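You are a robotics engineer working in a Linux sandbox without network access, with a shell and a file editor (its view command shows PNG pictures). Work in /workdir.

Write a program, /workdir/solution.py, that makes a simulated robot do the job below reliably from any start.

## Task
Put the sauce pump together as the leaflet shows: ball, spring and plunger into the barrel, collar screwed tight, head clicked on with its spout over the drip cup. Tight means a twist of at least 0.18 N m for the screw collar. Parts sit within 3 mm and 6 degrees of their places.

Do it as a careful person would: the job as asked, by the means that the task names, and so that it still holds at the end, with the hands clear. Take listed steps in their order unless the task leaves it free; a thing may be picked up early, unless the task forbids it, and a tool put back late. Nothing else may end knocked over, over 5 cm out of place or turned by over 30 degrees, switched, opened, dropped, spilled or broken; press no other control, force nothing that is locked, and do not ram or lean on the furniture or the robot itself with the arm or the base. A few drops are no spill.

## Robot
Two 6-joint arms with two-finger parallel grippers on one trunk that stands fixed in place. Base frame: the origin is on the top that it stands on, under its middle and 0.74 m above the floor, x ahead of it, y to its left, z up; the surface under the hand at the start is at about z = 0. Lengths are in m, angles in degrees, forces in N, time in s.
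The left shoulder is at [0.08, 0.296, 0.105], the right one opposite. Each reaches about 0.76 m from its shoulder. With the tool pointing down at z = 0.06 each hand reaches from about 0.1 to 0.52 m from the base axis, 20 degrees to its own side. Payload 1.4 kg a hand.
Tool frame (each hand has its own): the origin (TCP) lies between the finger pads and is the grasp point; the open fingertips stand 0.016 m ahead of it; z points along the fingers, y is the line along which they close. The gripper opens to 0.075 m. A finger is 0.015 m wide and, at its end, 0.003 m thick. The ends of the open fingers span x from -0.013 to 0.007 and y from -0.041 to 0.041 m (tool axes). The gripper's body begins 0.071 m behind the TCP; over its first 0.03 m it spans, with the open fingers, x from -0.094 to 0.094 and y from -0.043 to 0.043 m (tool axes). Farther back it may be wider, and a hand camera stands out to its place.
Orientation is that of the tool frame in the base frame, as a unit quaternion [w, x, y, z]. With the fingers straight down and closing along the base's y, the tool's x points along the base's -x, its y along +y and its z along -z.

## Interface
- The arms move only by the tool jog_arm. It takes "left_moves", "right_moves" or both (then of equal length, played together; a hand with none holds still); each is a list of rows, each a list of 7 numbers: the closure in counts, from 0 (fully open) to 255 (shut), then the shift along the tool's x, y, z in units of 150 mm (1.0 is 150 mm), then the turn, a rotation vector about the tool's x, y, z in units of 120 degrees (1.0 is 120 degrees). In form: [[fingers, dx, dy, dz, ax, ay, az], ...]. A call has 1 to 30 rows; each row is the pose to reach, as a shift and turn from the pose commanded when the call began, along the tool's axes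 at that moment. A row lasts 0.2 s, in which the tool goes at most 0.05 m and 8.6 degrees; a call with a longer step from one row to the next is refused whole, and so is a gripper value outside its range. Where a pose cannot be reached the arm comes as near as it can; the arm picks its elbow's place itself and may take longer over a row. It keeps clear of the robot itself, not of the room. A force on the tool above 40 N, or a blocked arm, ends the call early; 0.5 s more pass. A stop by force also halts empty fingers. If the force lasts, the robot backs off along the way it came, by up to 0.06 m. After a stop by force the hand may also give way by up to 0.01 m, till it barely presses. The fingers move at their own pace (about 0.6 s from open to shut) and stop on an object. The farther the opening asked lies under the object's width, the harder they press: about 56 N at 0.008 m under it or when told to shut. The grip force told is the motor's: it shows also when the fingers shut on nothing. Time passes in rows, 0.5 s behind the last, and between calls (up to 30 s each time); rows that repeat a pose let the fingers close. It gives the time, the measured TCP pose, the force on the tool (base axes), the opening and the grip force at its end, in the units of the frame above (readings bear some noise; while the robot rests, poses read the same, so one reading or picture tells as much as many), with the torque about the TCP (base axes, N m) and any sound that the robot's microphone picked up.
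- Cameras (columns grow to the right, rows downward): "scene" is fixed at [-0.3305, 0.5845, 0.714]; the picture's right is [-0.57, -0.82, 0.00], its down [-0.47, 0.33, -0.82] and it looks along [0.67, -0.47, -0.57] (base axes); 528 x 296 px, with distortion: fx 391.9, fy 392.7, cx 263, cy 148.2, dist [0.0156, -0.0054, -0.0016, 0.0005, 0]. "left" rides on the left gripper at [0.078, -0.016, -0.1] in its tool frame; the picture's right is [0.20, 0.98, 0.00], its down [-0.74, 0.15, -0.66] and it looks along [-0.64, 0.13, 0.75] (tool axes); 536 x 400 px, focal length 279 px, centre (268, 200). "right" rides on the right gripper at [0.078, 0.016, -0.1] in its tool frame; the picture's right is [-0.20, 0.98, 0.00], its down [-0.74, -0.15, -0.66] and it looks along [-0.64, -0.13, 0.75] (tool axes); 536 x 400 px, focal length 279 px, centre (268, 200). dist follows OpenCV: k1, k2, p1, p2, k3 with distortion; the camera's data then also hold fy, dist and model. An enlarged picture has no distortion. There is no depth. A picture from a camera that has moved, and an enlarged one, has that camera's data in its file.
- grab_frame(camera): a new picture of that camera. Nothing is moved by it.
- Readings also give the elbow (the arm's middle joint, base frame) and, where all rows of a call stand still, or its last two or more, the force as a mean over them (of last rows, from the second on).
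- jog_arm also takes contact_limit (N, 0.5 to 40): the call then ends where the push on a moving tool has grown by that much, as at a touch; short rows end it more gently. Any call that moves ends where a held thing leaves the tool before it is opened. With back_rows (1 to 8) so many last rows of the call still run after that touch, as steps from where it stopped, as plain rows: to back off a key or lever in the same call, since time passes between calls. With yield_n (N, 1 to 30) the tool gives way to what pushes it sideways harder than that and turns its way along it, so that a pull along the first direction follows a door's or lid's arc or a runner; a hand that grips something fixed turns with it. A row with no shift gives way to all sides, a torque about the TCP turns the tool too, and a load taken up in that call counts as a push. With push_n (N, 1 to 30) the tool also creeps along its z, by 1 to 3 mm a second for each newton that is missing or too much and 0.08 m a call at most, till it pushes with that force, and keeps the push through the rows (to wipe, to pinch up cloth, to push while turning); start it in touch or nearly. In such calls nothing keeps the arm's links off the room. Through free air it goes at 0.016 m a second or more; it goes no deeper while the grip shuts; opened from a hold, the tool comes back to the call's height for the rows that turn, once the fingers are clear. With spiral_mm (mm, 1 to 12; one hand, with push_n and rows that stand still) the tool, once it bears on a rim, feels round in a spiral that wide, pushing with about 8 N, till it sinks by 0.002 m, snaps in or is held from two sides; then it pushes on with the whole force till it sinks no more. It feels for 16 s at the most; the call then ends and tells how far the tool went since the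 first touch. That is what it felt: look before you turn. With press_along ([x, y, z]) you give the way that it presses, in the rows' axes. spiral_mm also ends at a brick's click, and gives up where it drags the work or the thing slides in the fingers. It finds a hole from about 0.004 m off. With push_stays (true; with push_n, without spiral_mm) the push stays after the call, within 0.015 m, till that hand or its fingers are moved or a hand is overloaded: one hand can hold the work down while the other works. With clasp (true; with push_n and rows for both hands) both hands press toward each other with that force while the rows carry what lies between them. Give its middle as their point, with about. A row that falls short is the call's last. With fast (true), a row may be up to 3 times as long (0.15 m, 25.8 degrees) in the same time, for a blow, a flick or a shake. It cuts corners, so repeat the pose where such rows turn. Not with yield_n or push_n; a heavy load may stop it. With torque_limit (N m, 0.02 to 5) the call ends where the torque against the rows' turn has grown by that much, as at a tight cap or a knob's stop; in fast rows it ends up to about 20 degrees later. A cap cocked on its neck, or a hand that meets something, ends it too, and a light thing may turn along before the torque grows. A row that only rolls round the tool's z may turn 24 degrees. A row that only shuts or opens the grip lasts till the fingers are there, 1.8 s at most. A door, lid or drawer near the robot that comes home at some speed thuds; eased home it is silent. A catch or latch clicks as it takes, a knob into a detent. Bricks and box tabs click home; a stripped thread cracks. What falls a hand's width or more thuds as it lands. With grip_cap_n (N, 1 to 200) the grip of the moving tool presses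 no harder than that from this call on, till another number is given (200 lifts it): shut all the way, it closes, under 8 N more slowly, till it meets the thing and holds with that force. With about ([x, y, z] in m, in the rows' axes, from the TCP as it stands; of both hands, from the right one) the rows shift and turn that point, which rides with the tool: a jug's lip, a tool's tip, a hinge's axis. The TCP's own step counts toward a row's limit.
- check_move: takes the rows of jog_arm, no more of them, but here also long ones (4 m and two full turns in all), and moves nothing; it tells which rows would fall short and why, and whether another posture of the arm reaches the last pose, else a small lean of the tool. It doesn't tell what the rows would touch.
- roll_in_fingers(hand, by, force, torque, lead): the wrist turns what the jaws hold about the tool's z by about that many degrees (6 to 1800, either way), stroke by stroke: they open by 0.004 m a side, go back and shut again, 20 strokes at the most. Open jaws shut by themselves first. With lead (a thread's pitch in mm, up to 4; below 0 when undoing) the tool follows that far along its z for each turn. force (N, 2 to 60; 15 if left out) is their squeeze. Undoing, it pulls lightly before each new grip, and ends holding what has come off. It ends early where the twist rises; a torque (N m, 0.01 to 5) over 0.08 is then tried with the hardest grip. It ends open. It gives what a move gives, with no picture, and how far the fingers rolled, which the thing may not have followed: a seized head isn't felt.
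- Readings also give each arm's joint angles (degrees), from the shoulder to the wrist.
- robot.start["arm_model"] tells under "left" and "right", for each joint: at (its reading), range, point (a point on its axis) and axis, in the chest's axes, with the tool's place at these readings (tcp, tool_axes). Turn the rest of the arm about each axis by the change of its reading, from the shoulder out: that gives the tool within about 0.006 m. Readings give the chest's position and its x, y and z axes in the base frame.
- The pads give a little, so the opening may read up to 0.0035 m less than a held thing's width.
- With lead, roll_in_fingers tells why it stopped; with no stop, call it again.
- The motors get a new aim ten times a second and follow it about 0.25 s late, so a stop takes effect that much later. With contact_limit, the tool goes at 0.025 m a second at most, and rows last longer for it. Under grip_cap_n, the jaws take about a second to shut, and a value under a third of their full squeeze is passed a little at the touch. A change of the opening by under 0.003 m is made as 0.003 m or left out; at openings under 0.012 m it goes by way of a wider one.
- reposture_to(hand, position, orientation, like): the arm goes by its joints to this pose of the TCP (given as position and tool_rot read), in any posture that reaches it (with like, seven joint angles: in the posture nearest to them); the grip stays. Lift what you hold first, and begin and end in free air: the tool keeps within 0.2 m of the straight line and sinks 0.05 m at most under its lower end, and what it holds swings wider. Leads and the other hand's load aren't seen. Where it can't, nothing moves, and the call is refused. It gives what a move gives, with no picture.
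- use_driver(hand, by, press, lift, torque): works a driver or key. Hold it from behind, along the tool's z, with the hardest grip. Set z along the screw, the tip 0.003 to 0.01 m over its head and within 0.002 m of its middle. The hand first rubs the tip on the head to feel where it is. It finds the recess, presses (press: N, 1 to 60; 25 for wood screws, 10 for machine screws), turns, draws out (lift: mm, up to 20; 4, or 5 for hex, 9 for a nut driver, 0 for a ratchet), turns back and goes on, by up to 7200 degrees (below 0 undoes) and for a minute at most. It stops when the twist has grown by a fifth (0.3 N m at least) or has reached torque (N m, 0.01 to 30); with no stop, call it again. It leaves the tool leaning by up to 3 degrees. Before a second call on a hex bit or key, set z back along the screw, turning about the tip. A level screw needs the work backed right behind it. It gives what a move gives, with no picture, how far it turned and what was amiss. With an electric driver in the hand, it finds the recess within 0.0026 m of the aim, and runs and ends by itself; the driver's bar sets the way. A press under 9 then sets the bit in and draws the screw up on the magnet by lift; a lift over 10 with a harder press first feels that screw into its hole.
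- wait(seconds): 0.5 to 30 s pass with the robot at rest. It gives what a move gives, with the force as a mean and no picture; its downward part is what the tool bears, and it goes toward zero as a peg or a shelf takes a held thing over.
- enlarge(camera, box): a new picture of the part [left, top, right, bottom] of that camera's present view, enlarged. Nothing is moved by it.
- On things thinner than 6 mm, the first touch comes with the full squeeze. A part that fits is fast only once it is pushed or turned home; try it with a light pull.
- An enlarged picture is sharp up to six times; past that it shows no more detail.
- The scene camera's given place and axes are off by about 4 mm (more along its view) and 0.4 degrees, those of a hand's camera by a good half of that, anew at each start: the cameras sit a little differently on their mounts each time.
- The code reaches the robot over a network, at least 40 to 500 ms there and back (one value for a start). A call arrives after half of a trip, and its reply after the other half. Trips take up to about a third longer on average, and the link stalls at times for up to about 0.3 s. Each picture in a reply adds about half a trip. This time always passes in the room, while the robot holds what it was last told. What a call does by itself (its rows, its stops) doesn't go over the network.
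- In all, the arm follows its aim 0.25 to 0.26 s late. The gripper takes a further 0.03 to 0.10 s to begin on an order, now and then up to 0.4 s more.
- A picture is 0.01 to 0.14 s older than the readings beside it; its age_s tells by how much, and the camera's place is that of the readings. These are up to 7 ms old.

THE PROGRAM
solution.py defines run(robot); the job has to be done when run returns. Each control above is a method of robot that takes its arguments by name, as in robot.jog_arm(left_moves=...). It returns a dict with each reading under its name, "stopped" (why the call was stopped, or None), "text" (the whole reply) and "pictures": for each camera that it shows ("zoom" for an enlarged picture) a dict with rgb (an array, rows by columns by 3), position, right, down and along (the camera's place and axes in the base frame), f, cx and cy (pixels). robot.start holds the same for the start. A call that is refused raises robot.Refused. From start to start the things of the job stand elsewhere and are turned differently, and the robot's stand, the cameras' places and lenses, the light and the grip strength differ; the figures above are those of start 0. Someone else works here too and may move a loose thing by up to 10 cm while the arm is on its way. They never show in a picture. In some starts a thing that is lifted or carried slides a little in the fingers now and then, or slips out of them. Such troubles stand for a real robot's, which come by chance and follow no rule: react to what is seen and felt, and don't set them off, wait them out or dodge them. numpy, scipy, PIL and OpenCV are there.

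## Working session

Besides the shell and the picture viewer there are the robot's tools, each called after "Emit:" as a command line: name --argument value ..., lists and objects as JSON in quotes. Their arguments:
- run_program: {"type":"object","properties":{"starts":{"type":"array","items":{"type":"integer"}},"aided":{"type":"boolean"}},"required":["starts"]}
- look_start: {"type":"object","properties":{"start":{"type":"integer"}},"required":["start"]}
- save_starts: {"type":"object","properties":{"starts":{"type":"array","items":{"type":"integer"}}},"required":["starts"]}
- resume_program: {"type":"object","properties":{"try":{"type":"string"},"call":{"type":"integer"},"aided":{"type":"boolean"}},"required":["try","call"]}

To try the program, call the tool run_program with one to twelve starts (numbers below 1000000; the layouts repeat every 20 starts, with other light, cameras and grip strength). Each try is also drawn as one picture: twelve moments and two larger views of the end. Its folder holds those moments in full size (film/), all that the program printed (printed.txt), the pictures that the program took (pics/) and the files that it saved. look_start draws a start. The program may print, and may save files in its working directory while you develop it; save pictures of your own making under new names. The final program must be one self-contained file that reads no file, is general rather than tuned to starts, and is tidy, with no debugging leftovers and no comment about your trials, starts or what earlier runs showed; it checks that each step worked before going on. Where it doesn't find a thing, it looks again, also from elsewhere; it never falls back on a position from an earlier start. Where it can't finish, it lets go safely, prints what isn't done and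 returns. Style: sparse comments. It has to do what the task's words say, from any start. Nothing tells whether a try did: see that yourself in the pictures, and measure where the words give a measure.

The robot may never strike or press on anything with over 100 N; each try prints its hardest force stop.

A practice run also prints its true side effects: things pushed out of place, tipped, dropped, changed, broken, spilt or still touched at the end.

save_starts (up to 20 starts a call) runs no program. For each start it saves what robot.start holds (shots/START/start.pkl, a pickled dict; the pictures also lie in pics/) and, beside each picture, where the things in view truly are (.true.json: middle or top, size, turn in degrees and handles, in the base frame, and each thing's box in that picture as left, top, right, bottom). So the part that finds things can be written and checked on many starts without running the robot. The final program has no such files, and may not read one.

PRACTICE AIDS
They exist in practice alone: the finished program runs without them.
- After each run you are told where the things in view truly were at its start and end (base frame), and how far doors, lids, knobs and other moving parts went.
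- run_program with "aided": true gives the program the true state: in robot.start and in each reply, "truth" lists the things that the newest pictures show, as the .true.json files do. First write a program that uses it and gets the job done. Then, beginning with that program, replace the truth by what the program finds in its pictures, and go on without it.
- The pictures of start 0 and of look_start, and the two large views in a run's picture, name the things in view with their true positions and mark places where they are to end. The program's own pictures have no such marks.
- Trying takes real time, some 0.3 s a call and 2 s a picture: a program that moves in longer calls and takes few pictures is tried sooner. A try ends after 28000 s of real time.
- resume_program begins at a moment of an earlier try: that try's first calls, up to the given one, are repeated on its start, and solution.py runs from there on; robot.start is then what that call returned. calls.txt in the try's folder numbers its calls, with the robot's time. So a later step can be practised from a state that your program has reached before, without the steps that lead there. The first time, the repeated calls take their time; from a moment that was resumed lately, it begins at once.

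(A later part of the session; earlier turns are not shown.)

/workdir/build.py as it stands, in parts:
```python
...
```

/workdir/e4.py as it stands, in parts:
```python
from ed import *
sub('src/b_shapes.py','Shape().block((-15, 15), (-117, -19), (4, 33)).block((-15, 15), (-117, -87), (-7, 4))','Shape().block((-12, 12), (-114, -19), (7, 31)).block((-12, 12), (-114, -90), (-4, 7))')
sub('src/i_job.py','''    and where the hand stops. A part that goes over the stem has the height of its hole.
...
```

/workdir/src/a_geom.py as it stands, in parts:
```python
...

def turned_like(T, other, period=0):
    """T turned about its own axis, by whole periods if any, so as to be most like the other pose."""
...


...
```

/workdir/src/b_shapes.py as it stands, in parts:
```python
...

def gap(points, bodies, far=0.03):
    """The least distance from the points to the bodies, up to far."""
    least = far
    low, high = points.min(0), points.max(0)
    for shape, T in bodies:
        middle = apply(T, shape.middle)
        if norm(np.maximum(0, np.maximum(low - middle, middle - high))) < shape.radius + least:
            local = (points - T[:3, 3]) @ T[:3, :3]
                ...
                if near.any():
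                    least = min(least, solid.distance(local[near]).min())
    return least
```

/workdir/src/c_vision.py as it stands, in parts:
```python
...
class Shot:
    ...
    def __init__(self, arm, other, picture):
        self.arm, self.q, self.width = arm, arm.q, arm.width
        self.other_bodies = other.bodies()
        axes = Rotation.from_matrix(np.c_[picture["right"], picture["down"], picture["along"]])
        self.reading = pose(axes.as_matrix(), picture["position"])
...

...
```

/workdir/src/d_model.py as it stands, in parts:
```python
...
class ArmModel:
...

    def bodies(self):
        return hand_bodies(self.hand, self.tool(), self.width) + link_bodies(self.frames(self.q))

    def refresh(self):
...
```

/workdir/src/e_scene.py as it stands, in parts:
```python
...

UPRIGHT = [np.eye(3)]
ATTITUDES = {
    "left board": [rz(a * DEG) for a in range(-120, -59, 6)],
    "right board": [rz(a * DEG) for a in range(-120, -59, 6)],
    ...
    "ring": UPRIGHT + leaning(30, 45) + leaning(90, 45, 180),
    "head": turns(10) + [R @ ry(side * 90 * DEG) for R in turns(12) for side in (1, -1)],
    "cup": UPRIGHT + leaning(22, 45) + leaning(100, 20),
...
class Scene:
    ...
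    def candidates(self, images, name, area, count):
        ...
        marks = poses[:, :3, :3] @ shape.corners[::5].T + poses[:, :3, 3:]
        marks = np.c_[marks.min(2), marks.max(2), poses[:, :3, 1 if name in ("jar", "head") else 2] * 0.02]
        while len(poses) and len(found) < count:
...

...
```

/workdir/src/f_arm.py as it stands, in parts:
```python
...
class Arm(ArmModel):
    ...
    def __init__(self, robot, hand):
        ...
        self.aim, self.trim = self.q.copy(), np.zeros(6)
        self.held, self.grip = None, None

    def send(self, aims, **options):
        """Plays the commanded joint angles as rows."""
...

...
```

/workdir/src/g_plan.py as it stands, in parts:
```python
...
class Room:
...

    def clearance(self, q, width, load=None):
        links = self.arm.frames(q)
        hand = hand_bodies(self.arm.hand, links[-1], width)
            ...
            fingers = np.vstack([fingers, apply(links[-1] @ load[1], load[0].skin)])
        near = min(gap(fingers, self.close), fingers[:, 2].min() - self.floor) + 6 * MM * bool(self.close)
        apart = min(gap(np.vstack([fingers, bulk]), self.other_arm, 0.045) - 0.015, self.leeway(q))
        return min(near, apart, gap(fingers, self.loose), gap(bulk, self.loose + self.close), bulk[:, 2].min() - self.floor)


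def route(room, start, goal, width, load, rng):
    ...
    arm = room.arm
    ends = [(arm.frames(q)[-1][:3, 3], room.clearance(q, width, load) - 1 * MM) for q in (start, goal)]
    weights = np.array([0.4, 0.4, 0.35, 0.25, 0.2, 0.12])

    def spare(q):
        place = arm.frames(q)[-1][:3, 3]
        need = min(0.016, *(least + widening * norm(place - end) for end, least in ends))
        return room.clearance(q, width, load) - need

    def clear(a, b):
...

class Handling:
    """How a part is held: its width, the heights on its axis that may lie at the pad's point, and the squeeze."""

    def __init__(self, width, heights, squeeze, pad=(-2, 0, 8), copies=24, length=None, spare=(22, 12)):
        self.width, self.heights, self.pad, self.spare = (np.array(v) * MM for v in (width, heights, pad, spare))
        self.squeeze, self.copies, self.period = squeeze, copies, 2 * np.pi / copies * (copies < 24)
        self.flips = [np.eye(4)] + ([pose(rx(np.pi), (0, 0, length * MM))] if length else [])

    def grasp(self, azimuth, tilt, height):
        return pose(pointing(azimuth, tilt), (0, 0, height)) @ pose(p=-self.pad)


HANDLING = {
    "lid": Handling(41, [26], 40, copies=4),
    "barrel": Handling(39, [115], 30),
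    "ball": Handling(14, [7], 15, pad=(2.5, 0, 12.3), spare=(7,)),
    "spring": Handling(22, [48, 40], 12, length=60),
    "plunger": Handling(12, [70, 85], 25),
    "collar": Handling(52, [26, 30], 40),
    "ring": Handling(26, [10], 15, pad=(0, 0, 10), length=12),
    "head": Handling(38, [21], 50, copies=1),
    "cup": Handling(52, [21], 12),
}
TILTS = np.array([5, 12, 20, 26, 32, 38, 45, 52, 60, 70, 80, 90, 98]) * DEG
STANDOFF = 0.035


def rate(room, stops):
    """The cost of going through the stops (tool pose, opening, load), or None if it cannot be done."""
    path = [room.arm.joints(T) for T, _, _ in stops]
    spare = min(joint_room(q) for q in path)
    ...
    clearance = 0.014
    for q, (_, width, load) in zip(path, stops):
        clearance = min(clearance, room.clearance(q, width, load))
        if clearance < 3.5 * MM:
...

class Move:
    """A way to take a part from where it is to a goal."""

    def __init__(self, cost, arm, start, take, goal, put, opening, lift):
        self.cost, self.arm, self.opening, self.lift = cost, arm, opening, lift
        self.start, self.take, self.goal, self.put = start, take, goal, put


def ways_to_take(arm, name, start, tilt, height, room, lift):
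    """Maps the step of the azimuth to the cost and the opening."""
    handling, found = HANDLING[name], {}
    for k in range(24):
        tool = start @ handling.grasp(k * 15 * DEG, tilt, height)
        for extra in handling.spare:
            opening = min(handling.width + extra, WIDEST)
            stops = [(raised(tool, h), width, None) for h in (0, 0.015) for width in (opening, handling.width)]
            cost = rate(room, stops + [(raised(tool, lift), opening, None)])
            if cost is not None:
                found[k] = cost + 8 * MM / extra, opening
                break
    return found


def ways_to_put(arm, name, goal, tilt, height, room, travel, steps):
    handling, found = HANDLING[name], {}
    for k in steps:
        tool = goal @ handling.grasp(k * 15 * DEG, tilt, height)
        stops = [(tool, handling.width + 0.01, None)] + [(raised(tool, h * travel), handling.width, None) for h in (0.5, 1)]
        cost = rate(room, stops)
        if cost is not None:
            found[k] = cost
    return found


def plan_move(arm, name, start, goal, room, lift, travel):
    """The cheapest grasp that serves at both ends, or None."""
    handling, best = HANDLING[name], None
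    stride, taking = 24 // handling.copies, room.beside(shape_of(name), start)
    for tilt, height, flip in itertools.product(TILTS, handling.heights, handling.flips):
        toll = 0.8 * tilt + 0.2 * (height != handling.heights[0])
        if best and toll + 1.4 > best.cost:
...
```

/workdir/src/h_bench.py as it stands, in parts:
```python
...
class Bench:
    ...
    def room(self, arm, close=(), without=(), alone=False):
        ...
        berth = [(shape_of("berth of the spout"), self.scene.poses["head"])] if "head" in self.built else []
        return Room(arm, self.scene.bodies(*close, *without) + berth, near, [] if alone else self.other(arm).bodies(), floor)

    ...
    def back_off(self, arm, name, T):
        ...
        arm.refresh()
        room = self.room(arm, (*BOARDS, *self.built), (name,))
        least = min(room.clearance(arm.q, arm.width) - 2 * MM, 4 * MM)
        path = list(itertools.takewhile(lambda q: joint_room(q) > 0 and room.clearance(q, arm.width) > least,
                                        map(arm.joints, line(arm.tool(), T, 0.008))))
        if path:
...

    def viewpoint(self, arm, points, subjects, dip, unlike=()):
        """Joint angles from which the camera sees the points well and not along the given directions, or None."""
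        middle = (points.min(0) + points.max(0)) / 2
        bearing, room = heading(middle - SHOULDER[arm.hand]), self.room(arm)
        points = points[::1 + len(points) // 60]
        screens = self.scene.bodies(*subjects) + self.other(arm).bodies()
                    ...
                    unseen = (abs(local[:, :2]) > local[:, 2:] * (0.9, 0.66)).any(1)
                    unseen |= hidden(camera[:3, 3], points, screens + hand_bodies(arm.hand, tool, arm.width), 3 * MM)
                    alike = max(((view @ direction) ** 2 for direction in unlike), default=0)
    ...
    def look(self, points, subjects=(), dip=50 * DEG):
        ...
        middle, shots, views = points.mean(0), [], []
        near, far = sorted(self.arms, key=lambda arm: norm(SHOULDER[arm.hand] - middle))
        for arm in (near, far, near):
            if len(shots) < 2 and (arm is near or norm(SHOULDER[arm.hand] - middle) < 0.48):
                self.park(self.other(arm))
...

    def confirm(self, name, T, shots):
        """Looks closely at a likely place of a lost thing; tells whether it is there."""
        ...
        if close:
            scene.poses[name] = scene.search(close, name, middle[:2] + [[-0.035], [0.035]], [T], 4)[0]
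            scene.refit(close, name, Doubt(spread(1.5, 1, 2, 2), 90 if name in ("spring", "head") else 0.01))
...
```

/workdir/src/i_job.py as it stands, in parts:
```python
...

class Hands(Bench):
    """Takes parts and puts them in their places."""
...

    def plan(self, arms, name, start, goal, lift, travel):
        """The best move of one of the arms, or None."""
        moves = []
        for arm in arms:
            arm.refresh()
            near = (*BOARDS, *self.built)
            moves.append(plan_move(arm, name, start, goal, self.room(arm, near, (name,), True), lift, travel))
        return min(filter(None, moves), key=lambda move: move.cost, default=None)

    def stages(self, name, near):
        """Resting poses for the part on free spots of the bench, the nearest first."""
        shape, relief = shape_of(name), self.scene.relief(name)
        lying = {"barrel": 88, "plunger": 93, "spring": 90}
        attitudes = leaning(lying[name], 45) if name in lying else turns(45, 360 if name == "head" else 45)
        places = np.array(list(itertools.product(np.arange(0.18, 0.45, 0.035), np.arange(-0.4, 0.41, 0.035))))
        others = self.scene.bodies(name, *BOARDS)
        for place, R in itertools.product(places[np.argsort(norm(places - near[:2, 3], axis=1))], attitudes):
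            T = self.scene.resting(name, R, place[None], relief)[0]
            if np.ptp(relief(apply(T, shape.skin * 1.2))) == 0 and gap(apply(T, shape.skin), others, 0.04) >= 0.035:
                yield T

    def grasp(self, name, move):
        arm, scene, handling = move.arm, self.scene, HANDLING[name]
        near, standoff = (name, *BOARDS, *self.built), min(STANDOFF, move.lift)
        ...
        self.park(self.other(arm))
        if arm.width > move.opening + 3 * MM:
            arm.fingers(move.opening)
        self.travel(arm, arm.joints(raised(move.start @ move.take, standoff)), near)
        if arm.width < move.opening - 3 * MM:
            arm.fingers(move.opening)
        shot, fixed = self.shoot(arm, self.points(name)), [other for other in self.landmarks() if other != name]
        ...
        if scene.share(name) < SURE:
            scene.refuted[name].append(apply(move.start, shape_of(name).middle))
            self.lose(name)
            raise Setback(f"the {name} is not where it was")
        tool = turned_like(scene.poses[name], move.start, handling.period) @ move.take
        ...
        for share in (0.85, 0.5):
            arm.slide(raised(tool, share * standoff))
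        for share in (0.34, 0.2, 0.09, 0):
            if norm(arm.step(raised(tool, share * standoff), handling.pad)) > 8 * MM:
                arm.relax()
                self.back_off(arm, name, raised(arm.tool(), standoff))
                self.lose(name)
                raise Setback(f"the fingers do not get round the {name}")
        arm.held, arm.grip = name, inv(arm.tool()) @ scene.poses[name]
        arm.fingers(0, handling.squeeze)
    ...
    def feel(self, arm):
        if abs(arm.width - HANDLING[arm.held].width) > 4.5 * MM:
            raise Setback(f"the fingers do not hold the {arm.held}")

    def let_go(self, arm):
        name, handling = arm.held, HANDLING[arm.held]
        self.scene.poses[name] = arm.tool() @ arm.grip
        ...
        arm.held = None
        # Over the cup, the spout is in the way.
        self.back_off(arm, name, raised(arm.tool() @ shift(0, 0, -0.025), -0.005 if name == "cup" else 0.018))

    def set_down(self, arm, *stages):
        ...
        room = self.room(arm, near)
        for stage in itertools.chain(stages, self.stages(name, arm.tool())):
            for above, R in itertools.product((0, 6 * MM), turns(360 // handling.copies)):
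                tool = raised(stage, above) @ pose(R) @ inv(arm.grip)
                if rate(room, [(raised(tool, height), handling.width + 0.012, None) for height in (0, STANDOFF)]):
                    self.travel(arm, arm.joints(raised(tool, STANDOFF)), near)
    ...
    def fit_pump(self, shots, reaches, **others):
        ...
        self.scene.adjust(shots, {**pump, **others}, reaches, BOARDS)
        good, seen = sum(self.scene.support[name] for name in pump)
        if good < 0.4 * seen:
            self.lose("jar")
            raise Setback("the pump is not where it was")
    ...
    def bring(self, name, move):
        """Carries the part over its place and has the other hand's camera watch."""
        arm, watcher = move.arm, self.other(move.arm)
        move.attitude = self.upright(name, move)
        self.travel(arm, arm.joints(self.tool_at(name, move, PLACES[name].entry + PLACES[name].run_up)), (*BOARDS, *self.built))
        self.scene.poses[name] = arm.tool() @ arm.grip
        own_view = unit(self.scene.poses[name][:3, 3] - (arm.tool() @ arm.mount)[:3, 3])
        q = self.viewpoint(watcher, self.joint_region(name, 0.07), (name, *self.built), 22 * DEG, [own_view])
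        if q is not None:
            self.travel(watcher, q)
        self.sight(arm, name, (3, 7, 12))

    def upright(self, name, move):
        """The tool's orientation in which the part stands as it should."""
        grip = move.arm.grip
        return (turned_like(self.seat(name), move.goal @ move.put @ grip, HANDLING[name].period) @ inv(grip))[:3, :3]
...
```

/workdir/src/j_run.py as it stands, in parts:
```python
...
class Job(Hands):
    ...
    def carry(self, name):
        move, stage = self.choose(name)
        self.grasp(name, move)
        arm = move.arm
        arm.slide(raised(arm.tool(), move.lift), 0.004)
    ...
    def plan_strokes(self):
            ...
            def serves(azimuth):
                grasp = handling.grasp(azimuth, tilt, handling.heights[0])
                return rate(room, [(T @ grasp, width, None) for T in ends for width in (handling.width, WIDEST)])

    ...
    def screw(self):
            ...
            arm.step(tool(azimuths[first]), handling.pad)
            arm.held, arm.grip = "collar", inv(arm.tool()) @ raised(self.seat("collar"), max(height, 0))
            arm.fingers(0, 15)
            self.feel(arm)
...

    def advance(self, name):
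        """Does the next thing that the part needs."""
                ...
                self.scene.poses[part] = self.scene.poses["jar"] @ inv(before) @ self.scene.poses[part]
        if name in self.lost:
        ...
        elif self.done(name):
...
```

```bash
cd /workdir && cat > ed.py <<'E'
import os
def P(f): return f if os.path.exists(f) else f'/workdir/src/{f}.py'
def sub(f,a,b,n=1):
    f=P(f); s=open(f).read(); assert s.count(a)>=1,(f,a); open(f,'w').write(s.replace(a,b) if n==0 else s.replace(a,b,n))
def cut(f,a,b,new):
    f=P(f); s=open(f).read(); i=s.index(a); j=s.index(b,i+1) if b else len(s); open(f,'w').write(s[:i]+new+s[j:])
E
python3 - <<'E'
from ed import *
sub('b_shapes','''def gap(points, bodies, far=0.03):
    """The least distance from the points to the bodies, up to far."""
    least = far
    low, high = points.min(0), points.max(0)
    for shape, T in bodies:
        middle = apply(T, shape.middle)
        if norm(np.maximum(0, np.maximum(low - middle, middle - high))) < shape.radius + least:''','''def gaps(points, bodies, far=0.03):
    """The least distance from the points to each of the bodies, up to far."""
    least = np.full(len(bodies), far)
    low, high = points.min(0), points.max(0)
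    for i, (shape, T) in enumerate(bodies):
        middle = apply(T, shape.middle)
        if norm(np.maximum(0, np.maximum(low - middle, middle - high))) < shape.radius + far:''')
sub('b_shapes','''                    least = min(least, solid.distance(local[near]).min())
    return least
''','''                    least[i] = min(least[i], solid.distance(local[near]).min())
    return least


def gap(points, bodies, far=0.03):
    return gaps(points, bodies, far).min(initial=far)
''')
sub('g_plan','''    def clearance(self, q, width, load=None):
        links''','''    def margins(self, q, width, load=None):
        """The room toward each thing, the table and the robot itself."""
        links''')
sub('g_plan','''        near = min(gap(fingers, self.close), fingers[:, 2].min() - self.floor) + 6 * MM * bool(self.close)
        apart = min(gap(np.vstack([fingers, bulk]), self.other_arm, 0.045) - 0.015, self.leeway(q))
        return min(near, apart, gap(fingers, self.loose), gap(bulk, self.loose + self.close), bulk[:, 2].min() - self.floor)
''','''        near = np.r_[gaps(fingers, self.close), fingers[:, 2].min() - self.floor] + 6 * MM * bool(self.close)
        apart = gap(np.vstack([fingers, bulk]), self.other_arm, 0.045) - 0.015, self.leeway(q)
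        return np.r_[near, apart, gaps(fingers, self.loose), gaps(bulk, self.loose + self.close), bulk[:, 2].min() - self.floor]

    def clearance(self, q, width, load=None):
        return self.margins(q, width, load).min()
''')
sub('g_plan','''    ends = [(arm.frames(q)[-1][:3, 3], room.clearance(q, width, load) - 1 * MM) for q in (start, goal)]
''','''    ends = [(arm.frames(q)[-1][:3, 3], room.margins(q, width, load)) for q in (start, goal)]
    ends = [(end, np.minimum(margins, max(margins.min(), 4 * MM)) - 1 * MM) for end, margins in ends]
''')
sub('g_plan','''        need = min(0.016, *(least + widening * norm(place - end) for end, least in ends))
        return room.clearance(q, width, load) - need
''','''        need = np.min([least + widening * norm(place - end) for end, least in ends], 0)
        return (room.margins(q, width, load) - np.minimum(need, 0.016)).min()
''')
sub('d_model','''    def bodies(self):
        return hand_bodies(self.hand, self.tool(), self.width) + link_bodies(self.frames(self.q))
''','''    def bodies(self, q=None):
        """The hand and the links, as they stand or at other joint angles."""
        links = self.frames(self.q if q is None else q)
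        return hand_bodies(self.hand, self.tool() if q is None else links[-1], self.width) + link_bodies(links)
''')
sub('c_vision','''        self.other_bodies = other.bodies()
''','''        self.other_bodies = other.bodies() + link_bodies(arm.frames(arm.q))[:2]
''')
sub('h_bench','''        room = self.room(arm, (*BOARDS, *self.built), (name,))
        least = min(room.clearance(arm.q, arm.width) - 2 * MM, 4 * MM)
        path = list(itertools.takewhile(lambda q: joint_room(q) > 0 and room.clearance(q, arm.width) > least,
''','''        room = self.room(arm, (*BOARDS, *self.built), (name,), alone=True)
        least = np.minimum(room.margins(arm.q, arm.width) - 2 * MM, 4 * MM)
        path = list(itertools.takewhile(lambda q: joint_room(q) > 0 and all(room.margins(q, arm.width) > least),
''')
sub('h_bench','''    def viewpoint(self, arm, points, subjects, dip, unlike=()):
        """Joint angles from which the camera sees the points well and not along the given directions, or None."""
        middle = (points.min(0) + points.max(0)) / 2
        bearing, room = heading(middle - SHOULDER[arm.hand]), self.room(arm)
''','''    def viewpoint(self, arm, points, subjects, dip, unlike=(), sweep=()):
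        """Joint angles from which the camera sees the points well and not along the given directions, or None.

        The sweep holds the bodies of the other arm on its coming way.
        """
        middle = (points.min(0) + points.max(0)) / 2
        bearing, room = heading(middle - SHOULDER[arm.hand]), self.room(arm)
        room.other_arm += sweep
''')
sub('h_bench','''screens + hand_bodies(arm.hand, tool, arm.width), 3 * MM)''','''screens + arm.bodies(q)[:5], 3 * MM)''')
sub('i_job','''        if arm.width > move.opening + 3 * MM:
            arm.fingers(move.opening)
        self.travel''','''        if arm.width > move.opening + 3 * MM:
            if self.room(arm).clearance(arm.q, move.opening) < 4 * MM:
                self.park(arm)
            arm.fingers(move.opening)
        self.travel''')
sub('i_job','''        # Over the cup, the spout is in the way.
        self.back_off(arm, name, raised(arm.tool() @ shift(0, 0, -0.025), -0.005 if name == "cup" else 0.018))
''','''        self.back_off(arm, name, retreat(name, arm.tool()))
''')
sub('i_job','''class Hands(Bench):''','''def retreat(name, tool):
    """Where the hand goes after letting go. Over the cup, the spout is in the way."""
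    return drawn(tool @ shift(0, 0, -0.025), -0.005 if name == "cup" else 0.018)


class Hands(Bench):''')
sub('i_job','''        arm, watcher = move.arm, self.other(move.arm)
        move.attitude = self.upright(name, move)
        self.travel(arm, arm.joints(self.tool_at(name, move, PLACES[name].entry + PLACES[name].run_up)), (*BOARDS, *self.built))
''','''        arm, watcher, place = move.arm, self.other(move.arm), PLACES[name]
        move.attitude = self.upright(name, move)
        self.travel(arm, arm.joints(self.tool_at(name, move, place.entry + place.run_up)), (*BOARDS, *self.built))
        way = [self.tool_at(name, move, height) for height in np.linspace(place.entry, place.stop, 3)]
        sweep = [body for q in map(arm.joints, way + [retreat(name, way[-1])]) if q is not None for body in arm.bodies(q)]
''')
sub('i_job','''22 * DEG, [own_view])''','''22 * DEG, [own_view], sweep)''')
sub('i_job','''        self.sight(arm, name, (3, 7, 12))
''','''        self.sight(arm, name, (3, 7, 12))
        if name == "lid":
            # A bare jar that has slid along itself still shows many of its edges.
            self.verify_pump(0.63)
''')
sub('i_job','''        good, seen = sum(self.scene.support[name] for name in pump)
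        if good < 0.4 * seen:
''','''        self.verify_pump(0.45)

    def verify_pump(self, share):
        good, seen = sum(self.scene.support[name] for name in self.built if name not in HIDDEN)
        if good < share * seen:
''')
sub('a_geom','''def turned_like(''','''def drawn(tool, distance):
    """The tool moved upward in the plane of its fingers."""
    return shift(*distance * unit(UP - tool[2, 1] * tool[:3, 1])) @ tool


def turned_like(''')
# handlings
cut('g_plan','class Handling:','TILTS =','''class Handling:
    """How a part is held: its width, the holds that may lie at the pad's point, and the squeeze.

    A hold is a frame on the axis of something round, or just a height on the part's own axis.
    """

    def __init__(self, width, holds, squeeze, pad=(-2, 0, 8), copies=24, length=None, spare=(22, 12)):
        self.width, self.pad, self.spare = (np.array(v) * MM for v in (width, pad, spare))
        self.holds = [hold if np.ndim(hold) else shift(0, 0, hold * MM) for hold in holds]
        self.squeeze, self.copies, self.period = squeeze, copies, 2 * np.pi / copies * (copies < 24)
        self.flips = [np.eye(4)] + ([pose(rx(np.pi), (0, 0, length * MM))] if length else [])

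    def grasp(self, azimuth, tilt, hold=0):
        return self.holds[hold] @ pose(pointing(azimuth, tilt)) @ pose(p=-self.pad)


HANDLING = {
    "lid": Handling(41, [26], 40, copies=4),
    "barrel": Handling(39, [115], 30),
    "ball": Handling(14, [7], 15, pad=(2.5, 0, 12.3), spare=(7,)),
    "spring": Handling(22, [48, 40], 12, length=60),
    "plunger": Handling(12, [70, 85], 25),
    "collar": Handling(52, [26, 30], 40),
    "ring": Handling(26, [10], 15, pad=(0, 0, 10), length=12),
    "head": Handling(38, [21], 50, copies=1),
    "cup": Handling(52, [21], 12),
}
BY_THE_SPOUT = Handling(9, [pose(rx(side * 90 * DEG), (0, -0.036 - 0.008 * (side < 0), 0.019)) for side in (1, -1)], 40,
                        pad=(0, 0, 10), copies=1, spare=(14, 9))
''')
cut('g_plan','class Move:',None,'''class Move:
    """A way to take a part from where it is to a goal."""

    def __init__(self, cost, arm, handling, start, take, goal, put, opening, lift):
        self.cost, self.arm, self.handling, self.opening, self.lift = cost, arm, handling, opening, lift
        self.start, self.take, self.goal, self.put = start, take, goal, put


def ways_to_take(handling, start, tilt, hold, room, lift):
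    """Maps the step of the azimuth to the cost and the opening."""
    found = {}
    for k in range(24):
        tool = start @ handling.grasp(k * 15 * DEG, tilt, hold)
        for extra in handling.spare:
            opening = min(handling.width + extra, WIDEST)
            stops = [(drawn(tool, h), width) for h in (0, 0.015) for width in (opening, handling.width)]
            cost = rate(room, stops + [(drawn(tool, lift), opening)])
            if cost is not None:
                found[k] = cost + 8 * MM / extra, opening
                break
    return found


def ways_to_put(handling, goal, tilt, hold, room, travel, steps):
    found = {}
    for k in steps:
        tool = goal @ handling.grasp(k * 15 * DEG, tilt, hold)
        cost = rate(room, [(tool, handling.width + 0.01)] + [(raised(tool, h * travel), handling.width) for h in (0.5, 1)])
        if cost is not None:
            found[k] = cost
    return found


def plan_move(room, shape, handling, start, goal, lift, travel):
    """The cheapest grasp that serves at both ends, or None."""
    stride, taking, best = 24 // handling.copies, room.beside(shape, start), None
    for tilt, hold, flip in itertools.product(TILTS, range(len(handling.holds)), handling.flips):
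        toll = 0.8 * tilt + 0.2 * hold
        if best and toll + 1.4 > best.cost:
            break
        takes = ways_to_take(handling, start @ flip, tilt, hold, taking, lift)
        steps = {(k + turn) % 24 for k in takes for turn in range(0, 24, stride)}
        puts = ways_to_put(handling, goal, tilt, hold, room, travel, steps)
        for (k, (cost, opening)), (j, more) in itertools.product(takes.items(), puts.items()):
            if (j - k) % stride == 0 and (not best or cost + more + toll < best.cost):
                take, put = (handling.grasp(i * 15 * DEG, tilt, hold) for i in (k, j))
                best = Move(cost + more + toll, room.arm, handling, start @ flip, take, goal, put, opening, lift)
    return best


''')
sub('g_plan','(tool pose, opening, load), or None','(tool pose, opening), or None')
sub('g_plan','for T, _, _ in stops]','for T, _ in stops]')
sub('g_plan','''    for q, (_, width, load) in zip(path, stops):
        clearance = min(clearance, room.clearance(q, width, load))''','''    for q, (_, width) in zip(path, stops):
        clearance = min(clearance, room.clearance(q, width))''')
sub('j_run','handling.grasp(azimuth, tilt, handling.heights[0])','handling.grasp(azimuth, tilt)',0)
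sub('j_run','(T @ grasp, width, None)','(T @ grasp, width)')
sub('i_job','handling.width + 0.012, None)','handling.width + 0.01)')
sub('f_arm','self.held, self.grip = None, None','self.held, self.handling, self.grip = None, None, None')
sub('f_arm','''    def send(self''','''    def load(self):
        """The body that the hand holds, if any."""
        return [(shape_of(self.held), self.tool() @ self.grip)] if self.held else []

    def send(self''')
sub('h_bench','''        return Room(arm, self.scene.bodies(*close, *without) + berth, near, [] if alone else self.other(arm).bodies(), floor)''',
'''        other = [] if alone else self.other(arm).bodies() + self.other(arm).load()
        return Room(arm, self.scene.bodies(*close, *without) + berth, near, other, floor)''')
sub('h_bench','''        near, far = sorted(self.arms, key=lambda arm: norm(SHOULDER[arm.hand] - middle))
        for arm in (near, far, near):
            if len(shots) < 2 and (arm is near or norm(SHOULDER[arm.hand] - middle) < 0.48):''','''        free = sorted((arm for arm in self.arms if not arm.held), key=lambda arm: norm(SHOULDER[arm.hand] - middle))
        for arm in (free[0], free[-1], free[0]):
            if len(shots) < 2 and (arm is free[0] or norm(SHOULDER[arm.hand] - middle) < 0.48):''')
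cut('i_job','    def plan(self','    def grasp(','''    def plan(self, arms, name, start, goal, lift, travel):
        """The best move of one of the arms, or None."""
        handling, moves = BY_THE_SPOUT if name == "head" and lean(start) > 50 * DEG else HANDLING[name], []
        for arm in arms:
            arm.refresh()
            room = self.room(arm, (*BOARDS, *self.built), (name,), alone=True)
            moves.append(plan_move(room, shape_of(name), handling, start, goal, lift, travel))
        return min(filter(None, moves), key=lambda move: move.cost, default=None)

    def stages(self, name, near, attitudes=None):
        """Resting poses for the part on free spots of the bench, the nearest first."""
        shape, relief = shape_of(name), self.scene.relief(name)
        lying = {"barrel": 88, "plunger": 93, "spring": 90}
        attitudes = attitudes or (leaning(lying[name], 45) if name in lying else turns(45, 360 if name == "head" else 45))
        places = np.array(list(itertools.product(np.arange(0.18, 0.45, 0.035), np.arange(-0.4, 0.41, 0.035))))
        others = self.scene.bodies(name, *BOARDS)
        for place, R in itertools.product(places[np.argsort(norm(places - near[:2, 3], axis=1))], attitudes):
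            T = self.scene.resting(name, R, place[None], relief)[0]
            if np.ptp(relief(apply(T, shape.skin * 1.2))) == 0 and gap(apply(T, shape.skin), others, 0.04) >= 0.035:
                yield T

''')
sub('i_job','arm, scene, handling = move.arm, self.scene, HANDLING[name]','arm, scene, handling = move.arm, self.scene, move.handling')
sub('i_job','arm.joints(raised(move.start @ move.take, standoff))','arm.joints(drawn(move.start @ move.take, standoff))')
sub('i_job','arm.slide(raised(tool, share * standoff))','arm.slide(drawn(tool, share * standoff))')
sub('i_job','arm.step(raised(tool, share * standoff), handling.pad)','arm.step(drawn(tool, share * standoff), handling.pad)')
sub('i_job','self.back_off(arm, name, raised(arm.tool(), standoff))','self.back_off(arm, name, drawn(arm.tool(), standoff))')
sub('i_job','arm.held, arm.grip = name, inv(arm.tool()) @ scene.poses[name]','arm.held, arm.handling, arm.grip = name, handling, inv(arm.tool()) @ scene.poses[name]')
sub('i_job','''        if abs(arm.width - HANDLING[arm.held].width) > 4.5 * MM:
''','''        if not arm.holding():
''')
sub('f_arm','''    def load(self):''','''    def holding(self):
        return abs(self.width - self.handling.width) < 4.5 * MM

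    def load(self):''')
sub('i_job','name, handling = arm.held, HANDLING[arm.held]','name, handling = arm.held, arm.handling',0)
sub('i_job','''        for stage in itertools.chain(stages, self.stages(name, arm.tool())):
''','''        as_held = [R @ arm.load()[0][1][:3, :3] for R in turns(45)]
        for stage in itertools.chain(stages, self.stages(name, arm.tool()), self.stages(name, arm.tool(), as_held)):
''')
sub('j_run','''            arm.held, arm.grip = "collar", inv(arm.tool()) @ raised(self.seat("collar"), max(height, 0))
''','''            arm.held, arm.handling = "collar", handling
            arm.grip = inv(arm.tool()) @ raised(self.seat("collar"), max(height, 0))
''')
cut('j_run','    def advance(','        if name in self.lost:\n            self.find','''    def find_pump(self):
        if "jar" in self.lost:
            before = self.lost["jar"]
            self.find("jar", [before])
            for part in set(self.built[1:]) & set(self.scene.poses):
                self.scene.poses[part] = self.scene.poses["jar"] @ inv(before) @ self.scene.poses[part]

    def advance(self, name):
        """Does the next thing that the part needs."""
        self.find_pump()
''')
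cut('j_run','''                holding = abs(arm.width''','''                    self.set_down(arm)''','''                if arm.holding() and "jar" not in self.lost and self.on_pump(name) and name not in HIDDEN:
                    self.let_go(arm)
                elif arm.holding():
                    self.luckless = arm
                    self.lose(name)
                    self.back_off(arm, name, raised(arm.tool(), 0.03))
                    self.find_pump()
''')
sub('e_scene','''    "head": turns(10) + [R @ ry(side * 90 * DEG) for R in turns(12) for side in (1, -1)],''','''    "head": turns(10) + ON_ITS_SIDE + leaning(180, 12),''')
sub('e_scene','''UPRIGHT = [np.eye(3)]
''','''UPRIGHT = [np.eye(3)]
ON_ITS_SIDE = [R @ rx(8.5 * DEG) @ ry(side * 81 * DEG) for R in turns(12) for side in (1, -1)]
''')
sub('e_scene','''poses[:, :3, 1 if name in ("jar", "head") else 2] * 0.02]''','''poses[:, :3, 2] * 0.02, poses[:, :3, 1] * 0.02 * (name in ("jar", "head"))]''')
E
sed -n '/def choose/,/def carry/p' src/j_run.py
```

```text
    def choose(self, name):
        """A move that takes the part to its place, or else to a stage from where it can be; and that stage."""
        place, start = PLACES[name], self.scene.poses[name]
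        stop = max(place.stop, 0)
        goal, travel = raised(self.seat(name), stop), place.entry + place.run_up - stop
        beside, above, _, _ = self.offset(name)
        lift = max(place.entry + place.run_up - above, place.run_up) if beside < 0.02 else LIFT
        for arms in ([self.other(self.luckless)], [self.luckless]) if self.luckless else [self.arms]:
            move = self.plan(arms, name, start, goal, lift, travel)
            if move:
                return move, None
            for stage in itertools.islice(self.stages(name, start), 0, 600, 7):
                if self.plan(arms, name, stage, goal, LIFT, travel):
                    move = self.plan(self.arms, name, start, stage, lift, STANDOFF)
                    if move:
                        return move, stage
        self.lose(name)
        raise Setback(f"no grasp serves for the {name}")

    def carry(self, name):
```

```bash
cd /workdir && python3 - <<'E'
from ed import *
cut('j_run','    def choose(','    def carry(','''    def choose(self, name):
        """A move that takes the part to its place, or else to a stage from where it can be; and that stage."""
        place, start = PLACES[name], self.scene.poses[name]
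        stop = max(place.stop, 0)
        goal, travel = raised(self.seat(name), stop), place.entry + place.run_up - stop
        beside, above, _, _ = self.offset(name)
        lift = max(place.entry + place.run_up - above, place.run_up) if beside < 0.02 else LIFT
        takers = [arm for arm in self.arms if self.plan([arm], name, start, start, lift, 0)]
        teams = ([self.other(self.luckless)], [self.luckless]) if self.luckless else [self.arms]
        # A toppled head is only turned toward upright, a quarter turn at a time.
        righting = toppled(name, start) and (turns(30) if lean(start) < 130 * DEG else ON_ITS_SIDE[::5])
        for arms in teams if takers else ():
            move = not righting and self.plan(arms, name, start, goal, lift, travel)
            if move:
                return move, None
            for stage in itertools.islice(self.stages(name, start, righting), 0, 600, 7):
                if righting or self.plan(arms, name, stage, goal, LIFT, travel):
                    move = self.plan(takers, name, start, stage, lift, STANDOFF)
                    if move:
                        return move, stage
        self.refute(name)
        raise Setback(f"no grasp serves for the {name}")

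''')
sub('i_job','''BY_THE_SPOUT if name == "head" and lean(start) > 50 * DEG else HANDLING[name], []''','''BY_THE_SPOUT if toppled(name, start) else HANDLING[name], []''')
sub('i_job','''def retreat(''','''def toppled(name, T):
    return name == "head" and lean(T) > 50 * DEG


def retreat(''')
sub('i_job','''            scene.refuted[name].append(apply(move.start, shape_of(name).middle))
            self.lose(name)
''','''            self.refute(name)
''')
sub('h_bench','''    def confirm(self''','''    def refute(self, name):
        """Loses the thing, and makes its believed place count for less."""
        self.scene.refuted[name].append(apply(self.scene.poses[name], shape_of(name).middle))
        self.lose(name)

    def confirm(self''')
sub('h_bench','[T], 4)[0]','[T], 6)[0]')
E
cat > u41.py <<'E'
from dev import *
j=load_state('024_start51/state_*_ring.pkl'); j.luckless=None; rng=np.random.default_rng(int(sys.argv[1])); sc=j.scene; relief=sc.relief('head')
for trial in range(int(sys.argv[2])):
    while True:
        R=ON_ITS_SIDE[rng.integers(60)] if trial%4<3 else rz(rng.uniform(0,7))@ry(np.pi); p=rng.uniform((.17,-.36),(.42,-.05))
        if trial==0: p=np.array([.161,-.282]); R=ON_ITS_SIDE[rng.integers(60)]
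        T=sc.resting('head',R,p[None],relief)[0]
        if np.ptp(relief(apply(T,shape_of('head').skin)))==0 and sc.fits_in('head',T): break
    sc.poses['head']=T; t=time.process_time()
    try: m,stage=j.choose('head'); A=m.start@m.take; B=m.goal@m.put; s=f"{m.arm.hand} cost {m.cost:.1f} open {m.opening*1000:.0f} take: tilt {np.degrees(np.arccos(-A[2,2])):.0f} roll {np.degrees(np.arcsin(A[2,1])):.0f} put: tilt {np.degrees(np.arccos(-B[2,2])):.0f} roll {np.degrees(np.arcsin(B[2,1])):.0f} stage {stage[:3,3]*1000} lean {np.degrees(lean(stage)):.0f} zmin {skin_of(hand_bodies(m.arm.hand,A,m.opening))[:,2].min()*1000:.1f} {skin_of(hand_bodies(m.arm.hand,B,.019))[:,2].min()*1000:.1f}"
    except Setback as e: s=e
    print(p*1000,'spout %.0f lean %.0f'%(np.degrees(heading(-R[:,1])),np.degrees(lean(T))),s,'%.0fs'%(time.process_time()-t),flush=True)
E
(timeout 500 python3 u41.py 1 10 > v/o1.txt &) ; timeout 500 python3 u41.py 2 10; sleep 20; cat v/o1.txt
```

```text
[ 161. -282.] spout -66 lean 81 no grasp serves for the head 82s
[ 183.79 -274.76] spout -102 lean 81 no grasp serves for the head 76s
[ 334.36 -185.7 ] spout -30 lean 81 right cost 3.8 open 23 take: tilt 54 roll 50 put: tilt 31 roll -30 stage [ 298.1  -227.93    9.08] lean 0 zmin 10.0 16.1 3s
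[ 299.14 -176.03] spout 73 lean 180 no grasp serves for the head 54s
[ 219.04 -306.75] spout -174 lean 81 right cost 4.9 open 23 take: tilt 36 roll -36 put: tilt 46 roll 45 stage [ 212.07 -308.1     0.  ] lean 0 zmin 2.1 5.5 2s
[ 325.07 -203.76] spout 102 lean 81 right cost 4.1 open 23 take: tilt 37 roll -36 put: tilt 45 roll 45 stage [ 311.2  -260.      9.08] lean 0 zmin 11.9 15.0 2s
[ 324.32 -202.97] spout -78 lean 81 right cost 4.4 open 23 take: tilt 37 roll 36 put: tilt 45 roll -45 stage [ 298.1  -227.93    9.08] lean 0 zmin 11.9 15.0 3s
[ 366.14 -356.02] spout -78 lean 180 no grasp serves for the head 60s
[ 244.16 -356.96] spout 114 lean 81 right cost 4.1 open 23 take: tilt 21 roll 21 put: tilt 61 roll -60 stage [ 293.8 -400.     0. ] lean 0 zmin 4.6 4.9 5s
[ 197.59 -342.19] spout 126 lean 81 no grasp serves for the head 66s
[ 161. -282.] spout 90 lean 81 no grasp serves for the head 80s
[ 378.89 -272.62] spout -6 lean 81 right cost 4.1 open 23 take: tilt 50 roll 50 put: tilt 31 roll -30 stage [ 276.2  -260.      9.08] lean 0 zmin 10.5 15.8 2s
[290.55 -82.64] spout -162 lean 81 right cost 4.2 open 23 take: tilt 37 roll 36 put: tilt 45 roll -45 stage [ 376.9  -152.07    9.08] lean 0 zmin 1.2 15.0 5s
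[ 317.38 -352.41] spout 80 lean 180 no grasp serves for the head 61s
[ 377.82 -340.56] spout -6 lean 81 right cost 4.2 open 23 take: tilt 36 roll -36 put: tilt 46 roll 45 stage [ 320.  -321.2    0. ] lean 0 zmin 3.2 5.3 2s
[ 269.06 -358.19] spout 174 lean 81 right cost 4.6 open 23 take: tilt 36 roll 36 put: tilt 46 roll -45 stage [ 320.  -321.2    0. ] lean 0 zmin 2.1 5.5 2s
[ 283.98 -178.18] spout 42 lean 81 no grasp serves for the head 1s
[ 300.38 -264.22] spout -172 lean 180 no grasp serves for the head 30s
[ 330.38 -241.9 ] spout -162 lean 81 right cost 4.2 open 23 take: tilt 37 roll 36 put: tilt 45 roll -45 stage [ 333.1  -152.07    9.08] lean 0 zmin 10.3 15.0 4s
[ 174.21 -265.91] spout 66 lean 81 no grasp serves for the head 73s
```

```bash
cd /workdir && python3 - <<'E'
from ed import *
cut('j_run','    def choose(','        self.grasp(name, move)\n        arm = move.arm','''    def choose(self, name):
        """A move that takes the part to its place, or else to a stage from where it can be; and that stage."""
        place, start = PLACES[name], self.scene.poses[name]
        stop = max(place.stop, 0)
        goal, travel = raised(self.seat(name), stop), place.entry + place.run_up - stop
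        beside, above, _, _ = self.offset(name)
        lift = max(place.entry + place.run_up - above, place.run_up) if beside < 0.02 else LIFT
        takers = [arm for arm in self.arms if self.plan([arm], name, start, start, lift, 0)]
        if takers and toppled(name, start):
            for stage in self.righting_stages(start):
                move = self.plan(takers, name, start, stage, lift, STANDOFF)
                if move:
                    return move, stage
        elif takers:
            for arms in ([self.other(self.luckless)], [self.luckless]) if self.luckless else [self.arms]:
                move = self.plan(arms, name, start, goal, lift, travel)
                if move:
                    return move, None
                for stage in itertools.islice(self.stages(name, start), 0, 600, 7):
                    if self.plan(arms, name, stage, goal, LIFT, travel):
                        move = self.plan(takers, name, start, stage, lift, STANDOFF)
                        if move:
                            return move, stage
        self.refute(name)
        raise Setback(f"no grasp serves for the {name}")

    def righting_stages(self, start):
        """Stages from which the toppled head falls a quarter turn nearer to upright, and then roomier ones as it lies."""
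        for tilt in (0, 22) if lean(start) < 130 * DEG else (108,):
            attitudes = [R @ ry(side * tilt * DEG) for R in turns(30) for side in (1, -1)]
            yield from itertools.islice(self.stages("head", start, attitudes), 0, 170, 5)
        as_it_lies = [R @ start[:3, :3] for R in turns(45)]
        yield from itertools.islice(self.stages("head", shift(0.33, 0.7 * start[1, 3], 0), as_it_lies), 0, 200, 3)

    def carry(self, name):
        move, stage = self.choose(name)
''')
E
(timeout 500 python3 u41.py 1 10 > v/o1.txt &) ; timeout 500 python3 u41.py 2 10; sleep 20; cat v/o1.txt
```

```text
[ 161. -282.] spout -66 lean 81 right cost 5.1 open 23 take: tilt 30 roll -9 put: tilt 69 roll -68 stage [ 360.5  -207.54   14.96] lean 22 zmin 7.3 6.6 67s
[ 183.79 -274.76] spout -102 lean 81 right cost 5.1 open 23 take: tilt 9 roll 9 put: tilt 68 roll 68 stage [ 285.37 -356.34    5.88] lean 22 zmin 7.2 4.8 48s
[ 334.36 -185.7 ] spout -30 lean 81 right cost 3.8 open 23 take: tilt 54 roll 50 put: tilt 31 roll -30 stage [ 298.1  -227.93    9.08] lean 0 zmin 10.0 16.1 3s
[ 299.14 -176.03] spout 73 lean 180 right cost 5.0 open 23 take: tilt 17 roll -15 put: tilt 57 roll 57 stage [ 253.58 -258.18   34.87] lean 108 zmin 7.0 14.7 2s
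[ 219.04 -306.75] spout -174 lean 81 right cost 4.9 open 23 take: tilt 36 roll -36 put: tilt 46 roll 45 stage [ 212.07 -308.1     0.  ] lean 0 zmin 2.1 5.5 2s
[ 325.07 -203.76] spout 102 lean 81 right cost 4.1 open 23 take: tilt 37 roll -36 put: tilt 45 roll 45 stage [ 311.2  -260.      9.08] lean 0 zmin 11.9 15.0 2s
[ 324.32 -202.97] spout -78 lean 81 right cost 4.4 open 23 take: tilt 37 roll 36 put: tilt 45 roll -45 stage [ 298.1  -227.93    9.08] lean 0 zmin 11.9 15.0 2s
[ 366.14 -356.02] spout -78 lean 180 right cost 4.8 open 23 take: tilt 17 roll -15 put: tilt 57 roll 57 stage [ 311.2  -343.03   25.79] lean 108 zmin -2.0 5.7 2s
[ 244.16 -356.96] spout 114 lean 81 right cost 4.3 open 23 take: tilt 23 roll 21 put: tilt 60 roll -60 stage [ 322.93 -378.1     0.  ] lean 0 zmin 3.7 5.2 5s
[ 197.59 -342.19] spout 126 lean 81 right cost 4.1 open 23 take: tilt 25 roll 24 put: tilt 25 roll 24 stage [ 274.78 -266.54   28.09] lean 81 zmin 4.8 14.7 56s
[ 161. -282.] spout 90 lean 81 right cost 4.0 open 23 take: tilt 21 roll 9 put: tilt 21 roll 9 stage [ 298.71 -265.42   28.09] lean 81 zmin 7.5 16.9 70s
[ 378.89 -272.62] spout -6 lean 81 right cost 4.1 open 23 take: tilt 50 roll 50 put: tilt 31 roll -30 stage [ 276.2  -260.      9.08] lean 0 zmin 10.5 15.8 2s
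[290.55 -82.64] spout -162 lean 81 right cost 4.2 open 23 take: tilt 52 roll 50 put: tilt 30 roll -30 stage [ 357.93 -168.1     9.08] lean 0 zmin -0.5 16.6 4s
[ 317.38 -352.41] spout 80 lean 180 right cost 4.3 open 23 take: tilt 18 roll -15 put: tilt 58 roll 57 stage [ 306.97 -356.2    25.79] lean 108 zmin -1.7 5.8 2s
[ 377.82 -340.56] spout -6 lean 81 right cost 4.2 open 23 take: tilt 36 roll -36 put: tilt 46 roll 45 stage [ 320.  -321.2    0. ] lean 0 zmin 3.2 5.3 2s
[ 269.06 -358.19] spout 174 lean 81 right cost 4.6 open 23 take: tilt 36 roll 36 put: tilt 46 roll -45 stage [ 320.  -321.2    0. ] lean 0 zmin 2.1 5.5 2s
[ 283.98 -178.18] spout 42 lean 81 no grasp serves for the head 1s
[ 300.38 -264.22] spout -172 lean 180 right cost 4.3 open 23 take: tilt 15 roll 15 put: tilt 57 roll -57 stage [ 398.8  -351.97   25.79] lean 108 zmin 7.9 6.2 7s
[ 330.38 -241.9 ] spout -162 lean 81 right cost 4.2 open 23 take: tilt 37 roll 36 put: tilt 45 roll -45 stage [ 333.1  -152.07    9.08] lean 0 zmin 10.3 15.0 6s
[ 174.21 -265.91] spout 66 lean 81 right cost 4.8 open 23 take: tilt 25 roll -24 put: tilt 25 roll -24 stage [ 355.89 -196.73   28.09] lean 81 zmin 3.2 13.0 64s
```

```bash
cd /workdir && cat > u42.py <<'E'
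from dev import *
for run in sys.argv[1:]:
    t0=time.process_time(); log=load(run)[:41]; arms={h:ArmModel(h,log[0][2]) for h in SIDE}; shots=[]
    for n,a,r in log[1:]:
        if 'left_position' in r:
            for A in arms.values(): A.read(r)
        for h in SIDE:
            if n=='grab_frame' and h in r['pictures'] and len(shots)<18: shots.append(Shot(arms[h],arms['left' if h=='right' else 'right'],r['pictures'][h]))
    t=truths(log); scene=Scene(); scene.calibrate(shots); out=[]
    areas = {name: np.clip(BENCH, (0, -0.03), 1) if name in ("lid", "barrel", "plunger") else np.clip(BENCH, -1, (1, 0.15)) for name in PARTS}
    for name in ("lid", "plunger", "collar", "head", "ring", "cup"):
        scene.poses[name] = scene.search(shots, name, areas[name], count=5)[0]
    scene.adjust(shots, {name: LOOSE if name in PARTS else FLAT for name in scene.poses if name != "leaflet"},(2, 1.5, 1, 1), learn=True)
    for name in ("jar","lid", "plunger", "collar", "head", "ring", "cup"):
        e,a=offby(scene,name,t); out.append(f"{name} {scene.share(name):.2f} e{norm(e):.0f} a{a:.0f}")
    print(run,' | '.join(out),'%.0fs'%(time.process_time()-t0),flush=True)
E
nohup python3 u42.py $(cd runs; ls -d 024_* 023_* 021_*) > v/o42.txt 2>&1 &
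cat > x6.py <<'E'
_make=make_job
def make_job(robot):
    job=_make(robot); LOG.n=546
    for a in job.arms:
        a.read(robot.start); a.aim=a.q.copy(); a.trim=np.zeros(6); a.opening=a.width if a.width>0.01 else 0; a.handling=None; a.refresh()
    job.scene.poses['head']=raised(job.scene.poses['head'],0.04); job.lose('head'); return job
E
python3 build.py x_dev.py x2.py x6.py runs/024_start51/state_0531_ring.pkl && python3 -c "import solution"
```

```text
runs/024_start51/state_0531_ring.pkl
2307 lines
```

Emit:
resume_program --try "024_start51" --call 546 --aided true

```text
start 51: the program ran to its end; ended at 1159 s after 104 calls; force stops 0; side effects: none; picture: runs/025_start51/film.png
truly, at the start (base frame, m): sauce pump jar middle [0.317, 0.022, 0.054], turned -92.0 degrees; square pump lid middle [0.229, 0.184, 0.026], turned -84.0 degrees; pump barrel middle [0.417, 0.162, 0.069], turned -108.0 degrees; valve ball middle [0.408, -0.203, 0.027], turned -92.0 degrees; pump spring middle [0.37, -0.161, 0.039], turned 164.0 degrees; pump plunger middle [0.375, 0.232, 0.078], turned -90.0 degrees; portion ring middle [0.43, -0.273, 0.015], turned 14.0 degrees; drip cup middle [0.236, -0.153, 0.024], turned -4.0 degrees; screw collar middle [0.342, -0.283, 0.027], turned 46.0 degrees; spout head middle [0.228, -0.263, 0.013], turned 50.0 degrees; left pump board middle [0.315, 0.19, 0.02], turned -90.0 degrees; right pump board middle [0.328, -0.199, 0.016], turned -92.0 degrees; sauce pump leaflet middle [0.579, 0.254, 0.133], turned -85.0 degrees; napkin middle [0.399, -0.579, 0.021], its own corners [[0.52, -0.565, 0.001], [0.462, -0.646, 0.001], [0.266, -0.597, 0.001], [0.421, -0.485, 0.015]], 26% lying open
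truly, at the end (base frame, m): sauce pump jar middle [0.317, 0.022, 0.054], turned -92.0 degrees; square pump lid middle [0.355, 0.021, 0.117], turned -93.0 degrees; pump barrel middle [0.354, 0.021, 0.088], turned -133.0 degrees; pump spring middle [0.355, 0.02, 0.07], turned -169.0 degrees; pump plunger middle [0.355, 0.021, 0.157], turned -122.0 degrees; portion ring middle [0.354, 0.021, 0.161], turned 51.0 degrees; drip cup middle [0.236, -0.153, 0.024], turned -4.0 degrees; screw collar middle [0.355, 0.021, 0.137], turned 78.0 degrees; spout head middle [0.317, -0.192, 0.022], turned -69.0 degrees; right pump board middle [0.328, -0.2, 0.016], turned -92.0 degrees; left pump board middle [0.315, 0.19, 0.02], turned -90.0 degrees; napkin middle [0.399, -0.579, 0.021], its own corners [[0.52, -0.565, 0.001], [0.462, -0.646, 0.001], [0.266, -0.597, 0.001], [0.421, -0.485, 0.015]], 26% lying open; sauce pump leaflet middle [0.579, 0.254, 0.133], turned -85.0 degrees
^^^^^^^^^^^^^^^^^^^^^^^^^^^^^^^^^^^^^^^^^^^^^^^^^^^^^^^^^^^^^^^^^^^^^^^^^^^^^^^^^^^^^^^^^^^^^^^
_pickle.PicklingError: Can't pickle <class '<run_path>.Handling'>: import of module '<run_path>' failed

built 7 cpu 151
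```

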